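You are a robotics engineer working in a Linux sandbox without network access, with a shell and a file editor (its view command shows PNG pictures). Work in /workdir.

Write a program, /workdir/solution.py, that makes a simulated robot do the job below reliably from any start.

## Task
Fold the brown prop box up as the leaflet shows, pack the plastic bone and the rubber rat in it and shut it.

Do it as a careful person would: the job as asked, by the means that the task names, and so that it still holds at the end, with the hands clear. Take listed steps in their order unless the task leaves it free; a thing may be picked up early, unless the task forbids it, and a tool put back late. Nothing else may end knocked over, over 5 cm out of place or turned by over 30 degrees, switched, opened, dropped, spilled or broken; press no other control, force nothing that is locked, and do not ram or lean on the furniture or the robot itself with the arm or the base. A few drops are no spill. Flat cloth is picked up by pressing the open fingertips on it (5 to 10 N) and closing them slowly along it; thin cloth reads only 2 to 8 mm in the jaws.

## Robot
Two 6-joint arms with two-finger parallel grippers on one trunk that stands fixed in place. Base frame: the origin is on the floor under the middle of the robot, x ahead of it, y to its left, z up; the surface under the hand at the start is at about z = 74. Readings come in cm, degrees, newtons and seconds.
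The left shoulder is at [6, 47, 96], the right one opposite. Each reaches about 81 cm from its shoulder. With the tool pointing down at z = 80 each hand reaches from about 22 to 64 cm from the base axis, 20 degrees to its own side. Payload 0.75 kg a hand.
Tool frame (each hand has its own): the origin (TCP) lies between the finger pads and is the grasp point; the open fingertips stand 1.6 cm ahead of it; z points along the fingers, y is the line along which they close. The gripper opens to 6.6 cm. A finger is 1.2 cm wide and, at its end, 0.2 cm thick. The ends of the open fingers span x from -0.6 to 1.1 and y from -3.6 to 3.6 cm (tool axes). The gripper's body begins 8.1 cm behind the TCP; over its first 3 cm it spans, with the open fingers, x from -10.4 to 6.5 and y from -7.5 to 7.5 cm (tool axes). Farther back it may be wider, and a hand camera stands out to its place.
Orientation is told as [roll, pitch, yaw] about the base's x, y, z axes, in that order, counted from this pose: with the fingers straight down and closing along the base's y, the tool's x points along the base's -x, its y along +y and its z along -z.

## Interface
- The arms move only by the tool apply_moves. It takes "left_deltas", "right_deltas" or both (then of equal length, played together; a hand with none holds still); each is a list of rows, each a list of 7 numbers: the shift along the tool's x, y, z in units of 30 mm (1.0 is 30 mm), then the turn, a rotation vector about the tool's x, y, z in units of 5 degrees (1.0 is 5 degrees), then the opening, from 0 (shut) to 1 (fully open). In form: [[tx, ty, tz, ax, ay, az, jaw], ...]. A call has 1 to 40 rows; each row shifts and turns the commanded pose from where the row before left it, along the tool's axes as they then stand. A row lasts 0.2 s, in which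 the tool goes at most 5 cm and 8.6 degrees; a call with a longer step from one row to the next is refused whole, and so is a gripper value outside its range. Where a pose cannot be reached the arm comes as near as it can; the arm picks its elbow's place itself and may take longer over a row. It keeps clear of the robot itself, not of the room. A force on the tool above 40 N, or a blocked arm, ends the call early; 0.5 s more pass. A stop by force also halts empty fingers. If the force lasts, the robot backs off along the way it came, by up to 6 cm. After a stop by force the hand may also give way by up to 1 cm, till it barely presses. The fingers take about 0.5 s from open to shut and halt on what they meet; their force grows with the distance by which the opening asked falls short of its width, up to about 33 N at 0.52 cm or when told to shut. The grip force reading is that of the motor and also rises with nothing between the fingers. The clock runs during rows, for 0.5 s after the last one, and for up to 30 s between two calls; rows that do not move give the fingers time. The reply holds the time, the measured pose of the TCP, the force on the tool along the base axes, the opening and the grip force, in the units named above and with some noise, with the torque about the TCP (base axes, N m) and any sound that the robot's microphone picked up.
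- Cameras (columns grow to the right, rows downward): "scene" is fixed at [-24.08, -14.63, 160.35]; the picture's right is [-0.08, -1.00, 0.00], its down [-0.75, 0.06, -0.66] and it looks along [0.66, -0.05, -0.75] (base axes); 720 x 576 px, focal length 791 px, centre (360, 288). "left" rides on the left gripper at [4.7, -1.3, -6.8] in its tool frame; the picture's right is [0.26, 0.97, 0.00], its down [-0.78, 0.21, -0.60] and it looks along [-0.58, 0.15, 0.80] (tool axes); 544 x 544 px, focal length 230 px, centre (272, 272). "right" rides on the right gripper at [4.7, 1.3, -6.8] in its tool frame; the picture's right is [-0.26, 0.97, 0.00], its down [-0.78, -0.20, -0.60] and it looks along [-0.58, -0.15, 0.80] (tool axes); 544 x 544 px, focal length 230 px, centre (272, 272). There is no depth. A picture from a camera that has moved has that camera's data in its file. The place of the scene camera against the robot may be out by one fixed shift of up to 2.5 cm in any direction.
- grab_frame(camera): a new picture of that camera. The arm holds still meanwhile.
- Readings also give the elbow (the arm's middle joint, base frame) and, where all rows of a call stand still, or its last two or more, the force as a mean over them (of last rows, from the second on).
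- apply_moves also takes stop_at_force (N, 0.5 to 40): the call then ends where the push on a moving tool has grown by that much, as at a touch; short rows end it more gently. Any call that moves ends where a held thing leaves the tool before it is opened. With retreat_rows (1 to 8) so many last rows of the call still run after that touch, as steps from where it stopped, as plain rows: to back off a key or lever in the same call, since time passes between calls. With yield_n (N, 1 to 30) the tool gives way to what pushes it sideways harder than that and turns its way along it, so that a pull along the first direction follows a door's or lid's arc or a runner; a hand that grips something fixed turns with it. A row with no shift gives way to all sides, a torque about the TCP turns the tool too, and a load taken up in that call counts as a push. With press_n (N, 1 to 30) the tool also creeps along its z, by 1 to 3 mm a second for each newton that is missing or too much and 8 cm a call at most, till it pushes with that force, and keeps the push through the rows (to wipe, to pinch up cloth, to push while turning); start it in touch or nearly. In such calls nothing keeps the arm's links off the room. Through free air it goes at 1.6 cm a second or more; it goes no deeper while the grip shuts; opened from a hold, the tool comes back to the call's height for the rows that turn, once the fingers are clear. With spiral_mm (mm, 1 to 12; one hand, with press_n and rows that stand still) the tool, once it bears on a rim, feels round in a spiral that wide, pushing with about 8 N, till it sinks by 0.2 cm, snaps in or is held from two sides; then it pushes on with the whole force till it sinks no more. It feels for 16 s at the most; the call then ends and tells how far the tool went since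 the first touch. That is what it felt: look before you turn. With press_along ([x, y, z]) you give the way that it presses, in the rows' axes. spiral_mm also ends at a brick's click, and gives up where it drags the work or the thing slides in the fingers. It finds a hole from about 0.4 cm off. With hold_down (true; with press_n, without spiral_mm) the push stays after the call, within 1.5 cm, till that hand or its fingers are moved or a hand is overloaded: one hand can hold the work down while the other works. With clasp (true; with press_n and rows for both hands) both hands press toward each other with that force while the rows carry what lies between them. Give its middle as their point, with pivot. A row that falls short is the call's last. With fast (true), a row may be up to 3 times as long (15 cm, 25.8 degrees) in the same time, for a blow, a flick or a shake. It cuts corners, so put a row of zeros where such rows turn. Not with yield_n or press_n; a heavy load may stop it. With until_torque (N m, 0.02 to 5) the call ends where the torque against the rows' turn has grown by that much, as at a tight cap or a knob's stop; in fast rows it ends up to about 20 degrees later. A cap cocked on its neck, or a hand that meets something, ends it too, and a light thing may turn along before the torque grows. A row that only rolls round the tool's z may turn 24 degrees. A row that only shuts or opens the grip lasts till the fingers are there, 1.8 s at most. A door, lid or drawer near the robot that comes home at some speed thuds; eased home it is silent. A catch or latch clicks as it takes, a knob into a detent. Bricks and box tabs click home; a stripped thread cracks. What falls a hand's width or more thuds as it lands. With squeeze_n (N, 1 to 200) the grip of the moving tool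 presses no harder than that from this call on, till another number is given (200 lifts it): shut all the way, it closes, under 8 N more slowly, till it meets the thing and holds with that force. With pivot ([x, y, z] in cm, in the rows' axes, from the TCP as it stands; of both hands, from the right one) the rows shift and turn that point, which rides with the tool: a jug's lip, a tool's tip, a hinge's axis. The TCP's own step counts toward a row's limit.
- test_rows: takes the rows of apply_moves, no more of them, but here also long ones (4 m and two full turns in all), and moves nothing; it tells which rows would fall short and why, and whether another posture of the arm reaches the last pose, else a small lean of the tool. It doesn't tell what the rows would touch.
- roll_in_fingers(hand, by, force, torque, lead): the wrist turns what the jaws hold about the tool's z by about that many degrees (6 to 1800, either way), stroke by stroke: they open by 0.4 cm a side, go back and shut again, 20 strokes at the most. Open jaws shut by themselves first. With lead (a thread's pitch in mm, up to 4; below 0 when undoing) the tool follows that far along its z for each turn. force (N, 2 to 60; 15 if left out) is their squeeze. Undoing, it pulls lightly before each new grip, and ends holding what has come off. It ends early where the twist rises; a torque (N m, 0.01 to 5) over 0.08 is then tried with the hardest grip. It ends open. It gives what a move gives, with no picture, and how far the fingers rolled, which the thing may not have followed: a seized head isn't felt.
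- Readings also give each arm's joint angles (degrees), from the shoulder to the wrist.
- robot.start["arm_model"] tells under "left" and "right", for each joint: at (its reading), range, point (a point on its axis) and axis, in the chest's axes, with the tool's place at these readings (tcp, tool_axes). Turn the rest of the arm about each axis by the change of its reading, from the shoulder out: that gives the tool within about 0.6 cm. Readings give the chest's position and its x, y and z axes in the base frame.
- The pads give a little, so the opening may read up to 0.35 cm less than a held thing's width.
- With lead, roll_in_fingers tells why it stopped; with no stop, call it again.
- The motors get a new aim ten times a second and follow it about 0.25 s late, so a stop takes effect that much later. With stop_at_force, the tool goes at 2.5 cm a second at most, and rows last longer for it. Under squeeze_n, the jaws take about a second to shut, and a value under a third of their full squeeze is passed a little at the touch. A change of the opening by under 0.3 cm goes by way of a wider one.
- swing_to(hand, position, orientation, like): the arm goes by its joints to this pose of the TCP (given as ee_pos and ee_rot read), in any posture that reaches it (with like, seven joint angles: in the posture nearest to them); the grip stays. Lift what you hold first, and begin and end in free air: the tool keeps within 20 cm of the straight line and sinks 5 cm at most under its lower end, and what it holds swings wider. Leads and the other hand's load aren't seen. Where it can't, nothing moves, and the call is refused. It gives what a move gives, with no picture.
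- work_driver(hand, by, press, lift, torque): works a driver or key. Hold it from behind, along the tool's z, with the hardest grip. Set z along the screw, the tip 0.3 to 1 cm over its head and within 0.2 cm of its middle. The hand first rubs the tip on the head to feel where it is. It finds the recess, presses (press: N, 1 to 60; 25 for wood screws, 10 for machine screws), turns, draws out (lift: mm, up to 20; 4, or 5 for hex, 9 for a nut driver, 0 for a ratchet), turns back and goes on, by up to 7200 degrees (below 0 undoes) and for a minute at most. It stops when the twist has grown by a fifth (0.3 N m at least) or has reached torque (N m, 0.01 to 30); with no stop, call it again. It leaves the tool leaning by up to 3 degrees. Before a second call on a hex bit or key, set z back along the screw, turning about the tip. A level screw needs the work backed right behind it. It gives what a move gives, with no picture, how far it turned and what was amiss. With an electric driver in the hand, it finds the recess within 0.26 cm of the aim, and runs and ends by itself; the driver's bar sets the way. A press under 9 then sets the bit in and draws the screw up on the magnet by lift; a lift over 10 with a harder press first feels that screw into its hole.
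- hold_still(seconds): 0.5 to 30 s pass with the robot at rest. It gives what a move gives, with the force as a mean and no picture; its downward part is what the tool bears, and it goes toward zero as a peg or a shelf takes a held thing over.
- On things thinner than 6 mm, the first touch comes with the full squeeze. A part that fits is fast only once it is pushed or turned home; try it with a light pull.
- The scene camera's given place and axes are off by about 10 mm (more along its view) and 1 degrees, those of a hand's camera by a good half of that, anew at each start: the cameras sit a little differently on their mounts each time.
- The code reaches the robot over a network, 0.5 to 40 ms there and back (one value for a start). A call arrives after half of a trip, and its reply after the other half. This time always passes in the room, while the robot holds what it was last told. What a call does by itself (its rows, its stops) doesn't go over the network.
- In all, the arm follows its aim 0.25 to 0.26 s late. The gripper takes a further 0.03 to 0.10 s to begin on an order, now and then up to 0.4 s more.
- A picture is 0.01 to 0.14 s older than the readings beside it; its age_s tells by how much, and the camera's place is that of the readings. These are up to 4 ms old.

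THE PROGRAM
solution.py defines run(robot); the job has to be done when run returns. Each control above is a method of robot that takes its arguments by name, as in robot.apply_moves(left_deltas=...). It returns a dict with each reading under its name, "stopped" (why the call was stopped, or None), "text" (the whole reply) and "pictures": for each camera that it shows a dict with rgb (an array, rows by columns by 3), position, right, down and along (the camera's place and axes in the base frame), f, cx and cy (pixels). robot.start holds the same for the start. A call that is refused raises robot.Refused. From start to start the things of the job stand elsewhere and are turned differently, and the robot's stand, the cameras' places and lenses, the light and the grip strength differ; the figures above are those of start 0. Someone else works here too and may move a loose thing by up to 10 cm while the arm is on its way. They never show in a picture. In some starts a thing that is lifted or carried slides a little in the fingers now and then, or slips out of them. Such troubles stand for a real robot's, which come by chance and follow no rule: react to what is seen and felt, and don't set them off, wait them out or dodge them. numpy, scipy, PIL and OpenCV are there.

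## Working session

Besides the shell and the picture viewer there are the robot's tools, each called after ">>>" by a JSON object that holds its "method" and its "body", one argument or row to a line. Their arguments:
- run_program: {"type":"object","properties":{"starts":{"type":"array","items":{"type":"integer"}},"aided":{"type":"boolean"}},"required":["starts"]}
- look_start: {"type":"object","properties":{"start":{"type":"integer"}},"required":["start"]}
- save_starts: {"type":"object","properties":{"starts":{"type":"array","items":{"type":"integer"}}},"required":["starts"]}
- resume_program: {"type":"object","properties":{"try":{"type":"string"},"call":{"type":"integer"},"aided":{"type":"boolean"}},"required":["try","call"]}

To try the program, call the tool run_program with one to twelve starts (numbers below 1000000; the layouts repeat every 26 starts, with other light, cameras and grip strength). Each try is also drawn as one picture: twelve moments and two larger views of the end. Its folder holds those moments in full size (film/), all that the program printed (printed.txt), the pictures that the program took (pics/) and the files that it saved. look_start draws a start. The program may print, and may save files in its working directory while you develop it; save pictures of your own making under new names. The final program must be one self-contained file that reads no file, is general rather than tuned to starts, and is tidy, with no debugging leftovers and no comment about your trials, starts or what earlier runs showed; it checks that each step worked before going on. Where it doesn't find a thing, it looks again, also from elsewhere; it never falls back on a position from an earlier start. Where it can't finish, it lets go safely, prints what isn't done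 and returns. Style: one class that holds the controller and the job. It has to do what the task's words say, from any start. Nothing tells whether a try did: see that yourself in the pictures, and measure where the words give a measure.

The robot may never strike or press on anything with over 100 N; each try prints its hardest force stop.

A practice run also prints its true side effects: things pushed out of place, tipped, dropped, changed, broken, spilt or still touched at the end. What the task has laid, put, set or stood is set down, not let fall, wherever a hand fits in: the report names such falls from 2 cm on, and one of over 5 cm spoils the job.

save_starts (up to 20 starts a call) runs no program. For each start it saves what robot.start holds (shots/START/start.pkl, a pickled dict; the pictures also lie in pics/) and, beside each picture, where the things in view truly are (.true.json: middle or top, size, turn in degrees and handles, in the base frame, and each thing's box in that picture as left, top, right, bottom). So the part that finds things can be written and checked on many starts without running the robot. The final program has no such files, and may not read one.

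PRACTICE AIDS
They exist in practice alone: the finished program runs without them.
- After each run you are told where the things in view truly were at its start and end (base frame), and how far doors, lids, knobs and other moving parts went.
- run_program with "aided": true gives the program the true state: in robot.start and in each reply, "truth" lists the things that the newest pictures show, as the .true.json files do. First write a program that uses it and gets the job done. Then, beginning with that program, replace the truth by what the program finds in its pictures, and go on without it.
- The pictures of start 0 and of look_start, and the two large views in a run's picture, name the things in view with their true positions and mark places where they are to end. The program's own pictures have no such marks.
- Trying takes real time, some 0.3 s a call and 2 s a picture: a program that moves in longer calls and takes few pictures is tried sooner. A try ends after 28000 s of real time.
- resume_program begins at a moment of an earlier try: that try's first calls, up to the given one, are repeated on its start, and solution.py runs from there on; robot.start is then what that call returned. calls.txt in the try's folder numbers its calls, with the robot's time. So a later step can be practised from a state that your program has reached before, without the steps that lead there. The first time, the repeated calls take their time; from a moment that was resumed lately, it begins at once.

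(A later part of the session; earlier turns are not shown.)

```bash
cd /workdir; cat dev/fit0.py dev/est0.py dev/ops.py dev/ops2.py dev/e13.py dev/e14.py; cat fake.py
```

```text
from model import *
from scipy.ndimage import map_coordinates
def flat_samples(step=.5):
    sil=[];cre=[]
    polys={n:np.array(v[3]) for n,v in PANELS.items()}
    for n,P in polys.items():
        for i in range(len(P)):
            a,b=P[i],P[(i+1)%len(P)]; L=np.linalg.norm(b-a); d=(b-a)/L; nr=A(d[1],-d[0])
            if L<.8: continue
            k=max(1,int(L/step))
            for s in (np.arange(k)+.5)/k:
                if min(s,1-s)*L<.25: continue
                p=a+s*(b-a)
                ins=lambda q:any(cv2.pointPolygonTest(Q.astype(np.float32),tuple(map(float,q)),False)>0 for Q in polys.values())
                if not any(ins(p+nr*e) for e in (.1,.4,.8)): sil.append([*p,*nr])
                elif ins(p+nr*.05) and n not in('wall top','inner wall') and (nr[0]+nr[1])>0 and abs(p[1]-13.56)>.1: cre.append([*p,*nr])
    return np.array(sil),np.array(cre)
SIL,CRE=flat_samples()
def feats(rgb):
    I=rgb.astype(np.float32)+4
    lum=I.mean(2); ref=np.percentile(lum,85)
    ch=np.log(cv2.GaussianBlur(I[...,0],(0,0),.8)/cv2.GaussianBlur(I[...,1],(0,0),.8))
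    dark=cv2.morphologyEx((lum<.36*ref).astype(np.uint8),cv2.MORPH_OPEN,np.ones((7,7),np.uint8))
    dark=cv2.dilate(dark,np.ones((7,7),np.uint8))
    return ch,np.log(lum),dark
def proj(P,R,c,f,cx,cy):
    Q=(P-c)@R.T; return Q[:,:2]/np.maximum(Q[:,2:],.5)*f+[cx-.5,cy-.5],Q
def fit(pic,R,c,sig=(1.2,4.),verbose=False):
    """R,c: camera in the box frame"""
    ch,lum,dark=feats(pic['rgb']); f,cx,cy=pic['f'],pic['cx'],pic['cy']; H,W=ch.shape
    R0,c0=R.copy(),c.copy()
    for it,(rng,sg) in enumerate([(40,14),(40,10),(30,7),(20,5),(14,3),(10,2),(8,1.3),(6,1),(6,1)]):
        rows=[]
        for kind,S in (('s',SIL),('c',CRE)):
            if kind=='c' and it<3: continue
            N=np.c_[S[:,2:],0*S[:,0]]
            P=np.c_[S[:,:2],0*S[:,0]+.3]
            if kind=='s': P[:,2]=np.where(((c-P)*N).sum(1)>0,0,.3)
            uv,Q=proj(P,R,c,f,cx,cy); T=np.cross(N,[0,0,1])
            t=proj(P+T*.05,R,c,f,cx,cy)[0]-uv; t/=np.linalg.norm(t,axis=1,keepdims=True)+1e-9
            n=np.c_[t[:,1],-t[:,0]]; dn=((proj(P+N*.05,R,c,f,cx,cy)[0]-uv)*n).sum(1)/.05; n*=np.sign(dn)[:,None]; sc=abs(dn)
            ok=(Q[:,2]>2)&(uv[:,0]>3)&(uv[:,0]<W-4)&(uv[:,1]>3)&(uv[:,1]<H-4)
            uv,Q,n,t,sc=uv[ok],Q[ok],n[ok],t[ok],sc[ok]
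            d=np.arange(-rng,rng+.1,.5)
            def prof(im,off):
                G=uv[:,None,None]+n[:,None,None]*(d[None,:,None,None]+np.reshape(off,(-1,1,1,1)))+t[:,None,None]*np.array([-2,0,2.])[None,None,:,None]
                return cv2.remap(im,G[...,0].reshape(len(uv),-1).astype(np.float32),G[...,1].reshape(len(uv),-1).astype(np.float32),cv2.INTER_LINEAR,borderMode=cv2.BORDER_REPLICATE).reshape(G.shape[:3]).mean(2)
            if len(uv)==0: continue
            bad=prof(dark.astype(np.float32),0)>.1
            if kind=='s':
                s=(prof(ch,-1)+prof(ch,-2)-prof(ch,1)-prof(ch,2))/2/.04
                if rng<10: s=(prof(ch,-1)-prof(ch,1))/.03
            else:
                w=np.maximum(sc*.35,1.5); lb=cv2.GaussianBlur(lum,(0,0),1.2)
                s=((prof(lb,w)+prof(lb,-w))/2-prof(lb,0)-.5*abs(prof(lb,w)-prof(lb,-w)))/.025
            s=np.where(bad,0,s).clip(0,None)
            pk=(s>=np.roll(s,1,1))&(s>np.roll(s,-1,1))&(s>1)
            sc_=np.where(pk,np.minimum(s,3)*np.exp(-d**2/2/(sg*2)**2),0)
            j=sc_.argmax(1); good=(sc_.max(1)>.1)&(j>0)&(j<len(d)-1); j=j.clip(1,len(d)-2); i=np.arange(len(j))
            a,b_,c_=s[i,j-1],s[i,j],s[i,j+1]; r=d[j]+.25*(a-c_)/np.minimum(a-2*b_+c_,-1e-6)
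            gq=np.c_[n*f/Q[:,2:],-(n*Q[:,:2]).sum(1)*f/Q[:,2]**2]@R   # d pixel / d point
            Pw=Q@R
            J=np.c_[-gq,-np.cross(Pw,gq)*np.pi/180]
            s0=sg*(1 if kind=='s' else np.maximum(1,sc*.12))
            w=1/(1+(r/s0)**2)**(1 if it<3 else 2)/s0**2*.3
            rows.append((J[good],r[good],w[good]))
        J,r,w=[np.concatenate(x) for x in zip(*rows)]
        x0=np.r_[c-c0,VR(R.T@R0)]; Pi=np.diag([1/sig[0]**2]*3+[1/sig[1]**2]*3)
        Hh=J.T@(J*w[:,None]); dx=np.linalg.solve(Hh+Pi,J.T@(w*r)-Pi@x0)
        c=c+dx[:3]; R=(RV(dx[3:])@R.T).T
    return R,c,Hh,(abs(r)<1.5).sum(),np.median(abs(r))
CAMP={'left':A(4.7,-1.3,-6.8),'right':A(4.7,1.3,-6.8)}
TIP=A(.25,0,1.6)
NA=30
ARM_SD=A(*[1,1,1,1.5,2.5,1.5],*[.5]*3,*[.6]*3,*[.08,.15,1,1],*[.3]*8,*[.15]*6)
def arm_true(h,q,x,want_j=False):
    p,R,ax,pt=fk(h,q); n=np.cross; up=unit(pt[2]-pt[1])
    ms=[(0.8,pt[1]+up*21,1),(0.32,(pt[2]+pt[3])/2,2),(0.41,pt[3]-ax[3]*4,3),(0.72,p-R[:,2]*11.5,5)]
    tau=A(*[sum(m*.0981*ax[j]@n(c-pt[j],[0,0,-1]) for m,c,k in ms if k>=j) for j in range(1,5)])-[8,3.4,0,0]
    p,R,ax,pt=fk(h,q+x[:6])
    scr=lambda ax,pt:np.vstack([n(ax,p-pt).T*np.pi/180,np.array(ax).T])
    Jq=scr(ax,pt)
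    Ja=scr(np.array([[1,0,0],[0,1,0],n(ax[0],ax[1]),up,n(up,ax[1]),n(ax[2],ax[3]),n(ax[3],ax[4]),n(ax[4],ax[5])]),pt[[0,0,1,2,2,2,3,3]])
    Jt=np.vstack([np.array([[1,0,0],[0,1,0],[0,0,1],up,ax[3],ax[1]]).T,np.zeros((3,6))])
    J=np.hstack([Jq,np.zeros((6,6)),Jq[:,1:5]*tau,Ja,Jt]); d=J[:,12:]@x[12:]
    return (p+d[:3],RV(d[3:])@R,J) if want_j else (p+d[:3],RV(d[3:])@R)
class Est:
    def __init__(s,o,yaw):
        s.x=np.zeros(2*NA+3); s.x[-3:]=[o[0],o[1],yaw]; s.P=np.diag(np.r_[ARM_SD,ARM_SD,.05,.05,.1]**2)
    def sl(s,h): return slice(0,NA) if h=='left' else slice(NA,2*NA)
    def box(s): return A(*s.x[-3:-1],74),RZ(s.x[-1])
    def camera(s,h,pic,read):
        x=s.x[s.sl(h)]; q=readq(h,read); p0,Rr=fk(h,q)[:2]; p,R,J=arm_true(h,q,x,True)
        Rc=np.array([pic['right'],pic['down'],pic['along']]).T
        c=p+R@(Rr.T@(pic['position']-p0)+x[6:9]); Rc=R@RV(x[9:12])@Rr.T@Rc
        u,_,vt=np.linalg.svd(Rc); Rc=u@vt
        J[:3]+=np.cross(J[3:].T,c-p).T*np.pi/180; J[:3,6:9]=R; J[3:,9:12]=R
        o,F=s.box(); G=np.zeros((6,len(s.x))); G[:,s.sl(h)]=J
        G[0,-3]=G[1,-2]=G[5,-1]=-1; G[:3,-1]=-np.cross([0,0,1],c-o)*np.pi/180
        return Rc.T@F,F.T@(c-o),np.kron(np.eye(2),F.T)@G
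    def update(s,h,pic,read):
        R,c,G=s.camera(h,pic,read); N=np.diag([.03**2]*3+[.07**2]*3)
        R1,c1,Hh,n,med=fit(pic,R,c)
        y=np.r_[c1-c,VR(R1.T@R)]
        if not n>80: return None
        Pi=np.diag([1/1.2**2]*3+[1/16]*3); C=np.linalg.inv(Hh+1e-3*np.eye(6)); y=C@(Hh+Pi)@y
        K=s.P@G.T@np.linalg.inv(G@s.P@G.T+C+N); s.x=s.x+K@y; s.P=s.P-K@G@s.P
        return n,y
def aim(z,y):
    z=unit(z); y=unit(y-z*(z@y)); return np.array([np.cross(y,z),y,z]).T
def lean(az,tilt): return A(np.sin(np.radians(tilt))*np.cos(np.radians(az)),np.sin(np.radians(tilt))*np.sin(np.radians(az)),-np.cos(np.radians(tilt)))
class Cal(Bot):
    def start_est(s):
        o,F=s.frame(); s.E=Est(o,s.T['brown prop box']['yaw']+180)
    def motor(s,h,p,R):
        x=s.E.x[s.E.sl(h)]; pm,Rm=p,R
        for i in range(3):
            q=ik(h,pm,Rm,s.q[h])
            if q is None: s.say('no ik',h,p); break
            pt,Rt=arm_true(h,q,x); pm=pm+p-pt; Rm=R@Rt.T@Rm
        return pm,Rm
    def true(s,h): return arm_true(h,readq(h,s.last),s.E.x[s.E.sl(h)])
    def W(s,h,pb,Rb,pt=TIP):
        o,F=s.E.box(); R=F@Rb; return s.motor(h,o+F@A(*pb)-R@pt,R)
    def where(s,h,pt=TIP):
        o,F=s.E.box(); p,R=s.true(h); return F.T@(p+R@pt-o)
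    def look(s,h):
        u=s.E.update(h,s.pic(h),s.last); s.say('look',h,u)
    def calibrate(s,h,n=7):
        o,F=s.E.box(); rng=np.random.default_rng(3); k=0
        while k<n:
            R=RV(rng.uniform(0,35)*unit([*rng.normal(size=2),0]))@rot([0,0,SG[h]*45+(k/(n-1)-.5)*200])
            look=R@A(-.35,0,.93)
            if look[2]>-.8: continue
            hgt=rng.uniform(8,14); tgt=o+F@A(rng.uniform(-8,4),rng.uniform(-10,12),0)
            p=tgt-look/abs(look[2])*hgt*.7; p[2]=74+hgt; q=ik(h,p,R)
            if margin(q)<8 or q[4]<25 or abs(q[3])>70 or q[2]<25 or p[0]<25: continue
            s.travel(h,p,R,jaw=1); s.look(h); k+=1
    def angles(s): return ' '.join(f"{''.join(w[0] for w in n.split())}={t['now']:.0f}" for n,t in s.T.items() if 'now' in t and abs(t['now'])>.5)+' box '+str(s.T['brown prop box']['centre'])+' '+str(s.T['brown prop box']['yaw'])+' t'+str(s.T['brown prop box']['tilt'])
    def store(s): pickle.dump(dict(x=s.E.x,P=s.E.P,cmd=s.cmd,q=s.q,jaw=s.jaw,T=s.T,calls=s.calls),open(f'state{s.calls}.pkl','wb'))
    def load(s,f):
        d=pickle.load(open(f,'rb')); s.E=Est([0,0],0); s.E.x,s.E.P,s.cmd,s.q,s.jaw,s.calls=d['x'],d['P'],d['cmd'],d['q'],d['jaw'],d['calls']; s.T={**d['T'],**s.T}
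    def to(s,h,pb,Rb,pt=TIP,fix=0,**kw):
        r=s.path(h,[s.W(h,pb,Rb,pt)],quiet=True,**kw)
        for i in range(fix):
            e=s.E.box()[1]@(A(*pb)-s.where(h,pt))
            if abs(e).max()<.07: break
            r=s.go(h,s.cmd[h][0]+e,quiet=True)
        s.say(f'#{s.calls}',h[0],'aim',A(*pb),'at',s.where(h,pt),'F',r[h+'_force'],s.angles())
        return r
def variant():
    d=os.path.dirname(os.getcwd()); n=os.path.basename(os.getcwd())
    return int(n.split('start')[1].split('_')[0])//26
UP=A(0,0,1); CORNER=A(1.1,0,1.7)
class Flap:
    def __init__(s,b,h,hinge,u,t,L,lam=22,cs=1):
        s.b,s.h,s.h0,s.u,s.t,s.L,s.lam,s.cs=b,h,A(*hinge,0),A(*u,0),A(*t,0),L,lam,cs
    def R(s,phi):
        f=np.radians(phi); c=s.u*np.cos(f)+UP*np.sin(f); l=np.radians(s.lam)
        z=(s.u*np.sin(f)-UP*np.cos(f))*np.cos(l)+s.t*np.sin(l); R=aim(z,c)
        return (R if s.cs*R[:,0]@s.t<0 else aim(z,-c)),c
    def way(s,ui,z,phi,w,cmd=None,F=0,n=None):
        R,c=s.R(phi)
        return Way(s.h0+s.u*ui+UP*z+c*w/2,R,F=(0,0,-F),jaw=np.clip((w if cmd is None else cmd)/6.59,0,1),pt=CORNER if s.cs>0 else A(-.6,0,1.7),n=n)
    def width(s,ui,phi,al):
        a,f=np.radians([al,phi]); return (s.L*np.cos(a)-ui)*np.cos(f)+(s.L*np.sin(a)-.15)*np.sin(f)
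    def stroke(s,ui,al0,phi0,phi1,F,bite):
        a=np.radians(al0); r0=A(s.L*np.cos(a)-ui,s.L*np.sin(a)-.15); f=np.radians(phi0); hgt=r0@[-np.sin(f),np.cos(f)]
        out=[]
        for phi in np.r_[phi0+3,np.linspace(phi0+7,phi1,int((phi1-phi0-7)/5)+2)]:
            al=np.arange(0,120,.5); f=np.radians(phi); hh=-(s.L*np.cos(np.radians(al))-ui)*np.sin(f)+(s.L*np.sin(np.radians(al))-.15)*np.cos(f)
            al=al[np.argmin(abs(hh-hgt)+(al>phi+80))]; w=s.width(ui,phi,al); out.append(s.way(ui,.3,phi,w,w-bite,F))
        return out,al,w
    def fold(s,sq=6,F=9,top=40,ui=-.55):
        b,h=s.b,s.h; mv=lambda w,**k:b.mv(**{h:w},**k); w0=s.L-ui; W=min(6.55,w0+1.3)
        b.swing(**{h:s.way(ui-.25,7,-4.5,W)}); mv(s.way(ui-.25,1.5,-4.5,W))
        mv([s.way(ui-.25,.4,-4.5,W,F=3,n=3),s.way(ui-.25,.4,-4.5,w0,F=3,n=3)],tag='touch')
        ui2=ui-.25
        mv([s.way(ui2,.3,-2.7,w0,F=F,n=2),s.way(ui2,.3,-2.7,w0,w0-.6,F,n=1),s.way(ui2,.3,-2.7,w0,w0-.6,F,n=3)],squeeze_n=sq,tag='bite')
        s.h0=s.h0+s.u*(ui2-ui)
        al=0; phi0=-2.7
        for k in range(2):
            ws,al,w=s.stroke(ui,al,phi0,top,F,.6); mv(ws,tag=f'stroke{k} a{al:.0f} w{w:.1f}')
            al-=21; w=s.width(ui,0,al); phi0=0
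            mv([s.way(ui,.3,top,W,F=F,n=3),s.way(ui,.3,0,W,F=F)],tag='back')
            if k==0: mv([s.way(ui,.3,0,w,w-.6,F,n=4),s.way(ui,.3,0,w,w-.6,F,n=3)],tag=f'rebite w{w:.1f}')
        mv([s.way(ui,.3,0,w,F=F,n=4),s.way(ui,.3,8,w/2,F=F/2,n=4),s.way(-.15,.5,0,.3,0,n=4),s.way(-.15,.5,0,.3,0,n=3)],squeeze_n=12,tag='pinch')
    def bend(s,phi,hold=0):
        b,h=s.b,s.h; mv=lambda w,**k:b.mv(**{h:w},**k)
        P=lambda f,w=.3,c=0,n=None:s.way(-.35*np.sin(np.radians(f))-w/2*np.cos(np.radians(f)),.15+.35*np.cos(np.radians(f))-w/2*np.sin(np.radians(f)),f,w,c,n=n)
        mv([P(0,n=5),P(0,n=2),P(phi/2),P(phi),P(phi,n=2)],learn=0,tag=f'bend{phi}')
        if hold: b.wait(hold)
        f=max(0,phi-20); mv([P(f),s.way(-2,1.5,0,4,n=5),s.way(-2,1.5,0,4,n=2)],learn=0,tag='let go')
    def leave(s): s.b.mv(**{s.h:s.way(-2,8,0,4)})
def begin_right(robot,n=6):
    b=Ctl(robot); b.start_est()
    b.travel('left',PARK['left'],rot([0,0,0])); b.calibrate('right',n)
    b.travel('right',PARK['right'],rot([0,0,0])); b.pic('scene'); b.store(); b.say('BEGIN')
    return b
def score(b,h,ways):
    o,F=b.E.box(); m=99; near=None
    for w in ways:
        R=F@w.R; q=ik(h,o+F@w.p-R@(TIP if w.pt is None else w.pt),R,near)
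        if q is None: return -99
        near=q; m=min(m,margin(q),q[4]-15,q[2]-22)
    return m
def best_flap(b,h,hg,u,t,L,ss,lams):
    c=[Flap(b,h,A(*hg)+A(*t)*s,u,A(*t)*sg,L,lam,cs) for s in ss for sg in (1,-1) for lam in lams for cs in (1,-1)]
    sc=[score(b,h,[f.way(-.6,.3,p,6.5) for p in range(-5,41,9)]+[f.way(-2,8,0,4)]) for f in c]; f=c[int(np.argmax(sc))]
    b.say('FLAP',hg,f.h0,f.t,f.lam,f.cs,max(sc)); return f
def raise_(f,name,sq=8,F=18,ui=-.5,top=42,goal=46):
    b,h=f.b,f.h; mv=lambda w,**k:b.mv(**{h:w},**{'tag':'-',**k}); out=name
    b.sync(); b.swing(**{h:f.way(ui,9,0,6.59)},tag='-'); b.pic(h)
    for k in range(5):
        b.sync(); al=b.ang(name)
        if al>goal: break
        p0=0 if al>8 else -2.3
        w0=f.width(ui,p0,al); W=min(6.59,w0+1); c=w0-1.5
        mv([f.way(ui,max(1.5,al/10),1,W),f.way(ui,1.2,1,W)]); mv([f.way(ui,.2,1,W,F=3,n=3),f.way(ui,.2,p0,W,F=F,n=4)])
        mv([f.way(ui,.2,p0,w0,c,F,n=1),f.way(ui,.2,p0,w0,c,F,n=6)],squeeze_n=sq,step=9); w1=b.wd(h)
        mv([f.way(ui,.2,p0+3,w0,c,F,n=3),f.way(ui,.2,top,w0-.15,c,F*.7)],turn=3.5); a=b.ang(name); w=b.wd(h)
        mv([f.way(ui,.3,top,W,F=F/2,n=1),f.way(ui,.3,top,W,F=F/2,n=2),f.way(ui,2,top,W,n=3)]); out+=f' [{al} w{w1-w0:.1f} {w-w0:.1f} a{a} ->{b.ang(name)}]'
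    else: b.say(out); return False
    b.say(out); b.sync(); W=f.width(ui,0,al)+1.4
    mv([f.way(ui,4,0,W),f.way(ui,1.2,0,W)]); mv([f.way(ui,.3,0,W,F=3,n=3),f.way(ui,.3,0,W,F=6,n=2)])
    return True
def about(w,p,ax,a):
    Q=RV(A(*ax)*a); return Way(A(*p)+Q@(w.p-A(*p)),Q@w.R,F=w.F,jaw=w.jaw,pt=w.pt)
def pinch(f,phi=0):
    P=lambda a,w=.3,c=0,n=None,F=0:f.way(-.35*np.sin(np.radians(a))-w/2*np.cos(np.radians(a)),.15+.35*np.cos(np.radians(a))-w/2*np.sin(np.radians(a)),a,w,c,n=n,F=F)
    f.b.mv(**{f.h:[P(phi,n=5),P(phi,n=3)]},squeeze_n=33,tag='pinch',learn=0); return P
def raise_(f,name,sq=8,F=18,ui=-.5,top=42,goal=46):
    b,h=f.b,f.h; mv=lambda w,**k:b.mv(**{h:w},**{'tag':'-',**k}); out=name
    b.sync(); b.swing(**{h:f.way(ui,9,0,6.59)},tag='-'); b.pic(h)
    for k in range(5):
        b.sync(); al=b.ang(name)
        if al>goal: break
        p0=0 if al>8 else -2.3
        w0=f.width(ui,p0,al); W=min(6.59,w0+1); c=w0-1.5
        mv([f.way(ui,max(1.5,al/10),1,W),f.way(ui,1.2,1,W)]); mv([f.way(ui,.2,1,W,F=3,n=3),f.way(ui,.2,p0,W,F=F,n=4)])
        mv([f.way(ui,.2,p0,w0,c,F,n=1),f.way(ui,.2,p0,w0,c,F,n=6)],squeeze_n=sq,step=9); w1=b.wd(h)
        mv([f.way(ui,.2,p0+3,w0,c,F,n=3),f.way(ui,.2,top,w0-.15,c,F*.7)],turn=3.5); a=b.ang(name); w=b.wd(h)
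        mv([f.way(ui,.3,top,W,F=F/2,n=1),f.way(ui,.3,top,W,F=F/2,n=2),f.way(ui,2,top,W,n=3)]); out+=f' [{al} w{w1-w0:.1f} {w-w0:.1f} a{a} ->{b.ang(name)}]'
    else: b.say(out); return False
    b.say(out); b.sync(); W=f.width(ui,0,al)+1.4
    mv([f.way(ui,4,0,W),f.way(ui,1.2,0,W)]); mv([f.way(ui,.3,0,W,F=3,n=3),f.way(ui,.3,0,W,F=6,n=2)])
    return True
def about(w,p,ax,a):
    Q=RV(A(*ax)*a); return Way(A(*p)+Q@(w.p-A(*p)),Q@w.R,F=w.F,jaw=w.jaw,pt=w.pt)
def pinch(f,phi=0):
    P=lambda a,w=.3,c=0,n=None,F=0:f.way(-.35*np.sin(np.radians(a))-w/2*np.cos(np.radians(a)),.15+.35*np.cos(np.radians(a))-w/2*np.sin(np.radians(a)),a,w,c,n=n,F=F)
    f.b.mv(**{f.h:[P(phi,n=5),P(phi,n=3)]},squeeze_n=33,tag='pinch',learn=0); return P
def run(robot):
    b=begin_right(robot); v=variant(); lam=12; h='right'
    for sx,nm in ((1,'left'),(-1,'right')):
      try:
        f=best_flap(b,h,(sx*10.9,-8.32),(0,-1),(1,0),5.68,(0,),(lam,))
        if raise_(f,nm+' back ear',ui=-.3):
            P=pinch(f,[-15,0][v%2]); w=P([-15,0][v%2],F=3); hg=(sx*8.15,0,.15); ax=(0,-sx,0)
            b.mv(right=[about(w,hg,ax,a) for a in (10,20,30,40,48)],tag='wall',learn=0); b.pic('scene')
            w2=about(w,hg,ax,30); b.mv(right=w2,tag='back',learn=0); w2=about(w,hg,ax,30); w2.jaw=.3; w2.F*=0; w2.n=3
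            b.mv(right=[w2,Way(w2.p-w2.R[:,2]*8)],tag='out')
            f=best_flap(b,h,(sx*8.15,0),(sx,0),(0,1),4.9,(0,2),(lam,))
            if raise_(f,nm+' side'):
                pinch(f)
                for phi,hold in [[(0,0),(0,20),(20,0),(20,0),(35,0)],[(10,0),(20,0),(20,10),(30,0)]][v%2]: f.bend(phi,hold)
            f.leave()
      except RuntimeError as e: b.say(e); b.go('right',b.cmd['right'][0]+[0,0,8])
    f=best_flap(b,h,(0,-29.7),(0,-1),(1,0),3.95,(0,),(lam,))
    if raise_(f,'lid flap',sq=9):
        pinch(f); f.bend(22); f.bend(35)
    f.leave(); b.travel('right',PARK['right'],rot([0,0,0])); b.pic('scene'); b.wait(30); b.wait(30); b.save()
def fold_over(f,name,ui,pts,F=16,sq=20,holds=(0,)):
    """inner tip stays at ui; outer tip goes through pts (u,z)"""
    b,h=f.b,f.h; mv=lambda w,**k:b.mv(**{h:w},**{'tag':'-',**k})
    def O(u,z,F=F,n=None,up=0):
        d=A(u-ui,z-.2); return f.way(ui,.2+up,np.degrees(np.arctan2(d[1],d[0])),np.linalg.norm(d),F=F,n=n)
    out=name
    for t in holds:
        b.sync(); mv([O(*pts[0],F=0,up=5.5)]); mv([O(*pts[0],F=0,up=1)]); mv([O(*pts[0],F=3,n=3),O(*pts[0],n=3)])
        for p in pts[1:]: mv([O(*p,n=2),O(*p,n=1)],squeeze_n=sq); out+=f" {b.ang(name)}/{b.last[h+'_grip_force']:.0f}"
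        for i in range(int(np.ceil(t/30))): b.last=b.r.hold_still(seconds=min(30,t-30*i)); b.note(b.last)
        out+=f' hold{t}:{b.ang(name)}/{b.last[h+"_grip_force"]:.0f}'
        mv([O(*p,n=2) for p in pts[::-1]]); out+=f' ->{b.ang(name)};\n   '; mv([O(*pts[0],F=0,up=6,n=5)])
    b.say(out,b.angles())
def run(robot):
    b=begin_right(robot); v=variant(); lam=8; h='right'
    f=best_flap(b,h,(0,-29.7),(0,-1),(1,0),3.95,(0,),(lam,))
    if raise_(f,'lid flap',sq=9,goal=36):
        if v==0: fold_over(f,'lid flap',-2.5,[(3.8,.8),(1.5,1.2),(.15,1.2)],holds=(0,5,10,20,40,80,160))
        else:
            fold_over(f,'lid flap',-2.5,[(3.8,.8),(1.5,1.2),(.15,1.6),(-.9,2.2)])
            fold_over(f,'lid flap',-4.2,[(2.3,1.),(.3,2.8),(-1.3,2.4),(-2.6,1.3),(-3.2,.6)],holds=(0,10,30))
    f.leave()
    if v==0:
        f=best_flap(b,h,(0,14.24),(0,1),(1,0),4.58,(0,),(lam,)); raise_(f,'inner wall',ui=-1.1); b.say(b.angles())
    else:
        f=best_flap(b,h,(7.7,-23.5),(1,0),(0,1),3.98,(0,),(lam,)); raise_(f,'left lid wing'); b.say(b.angles())
    f.leave(); b.travel('right',PARK['right'],rot([0,0,0])); b.pic('scene'); b.save()
import sys,pickle,os,json,numpy as np
src=open('/workdir/solution.py').read(); S=int(sys.argv[1])
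os.makedirs(f'/tmp/fk_start{S}',exist_ok=True); os.chdir(f'/tmp/fk_start{S}')
g={}; exec(compile(src,'solution.py','exec'),g)
class R:
    class Refused(Exception): pass
    def __init__(s):
        s.start=pickle.load(open(f'/workdir/shots/{S%26}/start.pkl','rb')); s.st=dict(s.start)
        tr=json.load(open(f'/workdir/shots/{S%26}/pics/000_scene.true.json')); s.start['truth']=tr if isinstance(tr,list) else tr['things']
        s.P={h:(np.array(s.start[h+'_ee_pos']),g['rot'](s.start[h+'_ee_rot'])) for h in('left','right')}; s.q={h:g['readq'](h,s.start) for h in s.P}
        s.st.update(stopped=None,text='clock: 0'); s.n=0
    def apply_moves(s,**k):
        s.st=dict(s.st); s.n+=1
        for h in s.P:
            for r in k.get(h+'_deltas',[]):
                r=np.array(r); assert np.linalg.norm(r[:3])*3<=5 and np.linalg.norm(r[3:6])*5<=8.6 and 0<=r[6]<=1,r
                p,Rr=s.P[h]; s.P[h]=(p+Rr@r[:3]*3,Rr@g['RV'](r[3:6]*5)); s.q[h]=g['ik'](h,*s.P[h],s.q[h]); s.st[h+'_grip_width']=r[6]*6.59
                if g['margin'](s.q[h])<0: print('OUT',h,s.n,s.P[h][0],s.q[h])
            s.st[h+'_ee_pos']=list(s.P[h][0]); s.st[h+'_ee_rot']=list(g['rpy'](s.P[h][1])); q=s.q[h]*[g['SG'][h],1,1,g['SG'][h],1,g['SG'][h]]; s.st[h+'_joint angles']=[q[0],q[1],0,*q[2:]]
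        s.st['clock']+=.5+.2*max(len(k.get(h+'_deltas',[])) for h in s.P)
        return s.st
    def hold_still(s,seconds): return s.st
    def grab_frame(s,camera): return s.start
g['Est'].update=lambda *a:None
g['run'](R()); print(''.join(open('log.txt').readlines()[-int(sys.argv[2]):]))
```

View /workdir/start0/pics/000_scene.png

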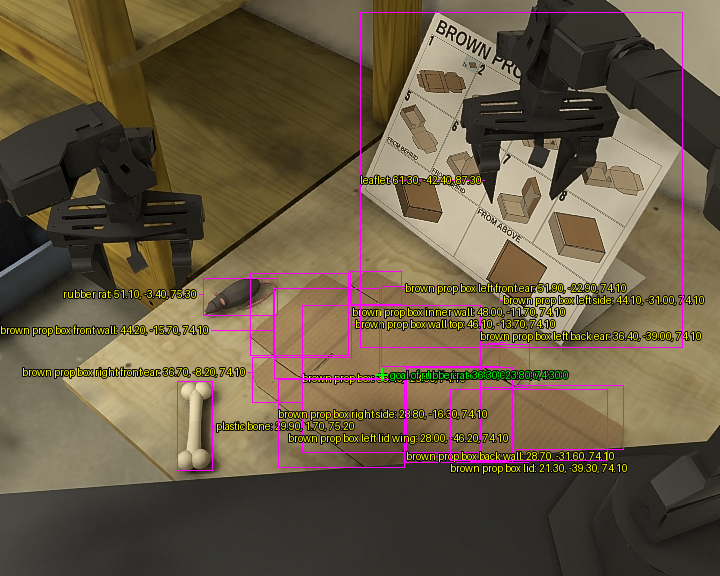

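```bash
cd /workdir; ls v | head -80; ls runs/017_start15 runs/017_start15/film | head -60; cat shots/15/pics/*scene*.true.json | head -150
```

```text
a.png
blank.npy
blank.png
leaf.png
m0.png
m1.png
m2.png
maps.png
s0.png
runs/017_start15:
calls.txt
film
film.png
log.pkl
log.txt
pics
printed.txt
rec.pkl
solution.py
state15.pkl

runs/017_start15/film:
00_0s.png
01_16s.png
02_30s.png
03_51s.png
04_71s.png
05_90s.png
06_121s.png
07_163s.png
08_219s.png
09_301s.png
10_404s.png
11_488s.png
{"time_s": 0.0, "things": [{"name": "brown prop box", "centre": [40.5, -20.6, 74.1], "size": [16.3, 17.3, 0.3], "yaw": 171.0, "tilt": 0, "foot_top_z": [74.0, 74.3], "box": [282, 255, 425, 360]}, {"name": "plastic bone", "centre": [35.2, 7.5, 75.2], "size": [12.4, 4.0, 2.4], "yaw": -18.0, "tilt": 0, "foot_top_z": [74.0, 76.4], "box": [214, 193, 288, 218]}, {"name": "brown prop box inside", "top": [40.4, -20.7, 74.3], "size": [13.6, 13.6], "yaw": 171.0}, {"name": "rubber rat", "centre": [54.8, 8.9, 75.3], "size": [11.1, 4.6, 2.7], "yaw": -136.0, "tilt": 0, "foot_top_z": [73.9, 76.6], "box": [335, 160, 370, 192]}, {"name": "brown prop box right side", "centre": [30.0, -18.8, 74.1], "moves": "turns", "axis": [0.16, 0.99, 0.0], "pivot": [32.4, -19.2, 74.1], "now": 0.0, "shut_open": [90.0, 0.0], "box": [251, 277, 308, 367]}, {"name": "brown prop box right front ear", "centre": [31.8, -7.7, 74.1], "handles": [[32.6, -5.6, 74.1]], "moves": "turns", "axis": [0.99, -0.16, 0.0], "pivot": [31.3, -10.6, 74.1], "now": -0.0, "shut_open": [90.0, 0.0], "box": [248, 253, 281, 283]}, {"name": "brown prop box front wall", "centre": [42.3, -9.6, 74.1], "moves": "turns", "axis": [0.99, -0.16, 0.0], "pivot": [41.9, -12.0, 74.1], "now": -0.0, "shut_open": [90.0, 0.0], "box": [275, 236, 385, 276]}, {"name": "brown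 prop box wall top", "centre": [42.7, -6.8, 74.1], "moves": "turns", "axis": [0.99, -0.16, 0.0], "pivot": [42.7, -7.2, 74.1], "now": -0.0, "shut_open": [90.0, 0.0], "box": [277, 234, 374, 255]}, {"name": "brown prop box right back ear", "centre": [28.2, -29.8, 74.1], "handles": [[28.3, -31.9, 74.1]], "moves": "turns", "axis": [-0.99, 0.16, 0.0], "pivot": [28.6, -27.0, 74.1], "now": 0.0, "shut_open": [90.0, 0.0], "box": [274, 357, 316, 397]}, {"name": "brown prop box inner wall", "centre": [43.2, -4.1, 74.1], "handles": [[43.4, -2.5, 74.1]], "moves": "turns", "axis": [0.99, -0.16, 0.0], "pivot": [42.8, -6.5, 74.1], "now": 0.0, "shut_open": [90.0, 0.0], "box": [273, 218, 372, 253]}, {"name": "brown prop box back wall", "centre": [38.6, -31.5, 74.1], "moves": "turns", "axis": [-0.99, 0.16, 0.0], "pivot": [39.1, -29.1, 74.1], "now": -0.0, "shut_open": [90.0, 0.0], "box": [309, 332, 437, 388]}, {"name": "brown prop box left side", "centre": [50.9, -22.3, 74.1], "moves": "turns", "axis": [-0.16, -0.99, 0.0], "pivot": [48.5, -21.9, 74.1], "now": 0.0, "shut_open": [90.0, 0.0], "box": [386, 250, 456, 332]}, {"name": "brown prop box left front ear", "centre": [52.8, -11.2, 74.1], "handles": [[52.2, -8.8, 74.1]], "moves": "turns", "axis": [0.99, -0.16, 0.0], "pivot": [52.4, -14.1, 74.1], "now": -0.0, "shut_open": [90.0, 0.0], "box": [376, 229, 414, 256]}, {"name": "brown prop box left back ear", "centre": [49.1, -33.2, 74.1], "handles": [[47.8, -35.1, 74.1]], "moves": "turns", "axis": [-0.99, 0.16, 0.0], "pivot": [49.6, -30.5, 74.1], "now": 0.0, "shut_open": [90.0, 0.0], "box": [426, 324, 465, 361]}, {"name": "brown prop box right lid wing", "centre": [27.4, -40.8, 74.1], "handles": [[25.8, -41.6, 74.1]], "moves": "turns", "axis": [0.16, 0.99, 0.0], "pivot": [29.3, -40.8, 74.1], "now":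 0.0, "shut_open": [90.0, 0.0], "box": [299, 390, 355, 494]}, {"name": "brown prop box lid", "centre": [36.9, -42.0, 74.1], "moves": "turns", "axis": [-0.99, 0.16, 0.0], "pivot": [38.3, -33.9, 74.1], "now": 0.0, "shut_open": [90.0, 0.0], "box": [321, 359, 487, 499]}]}
```

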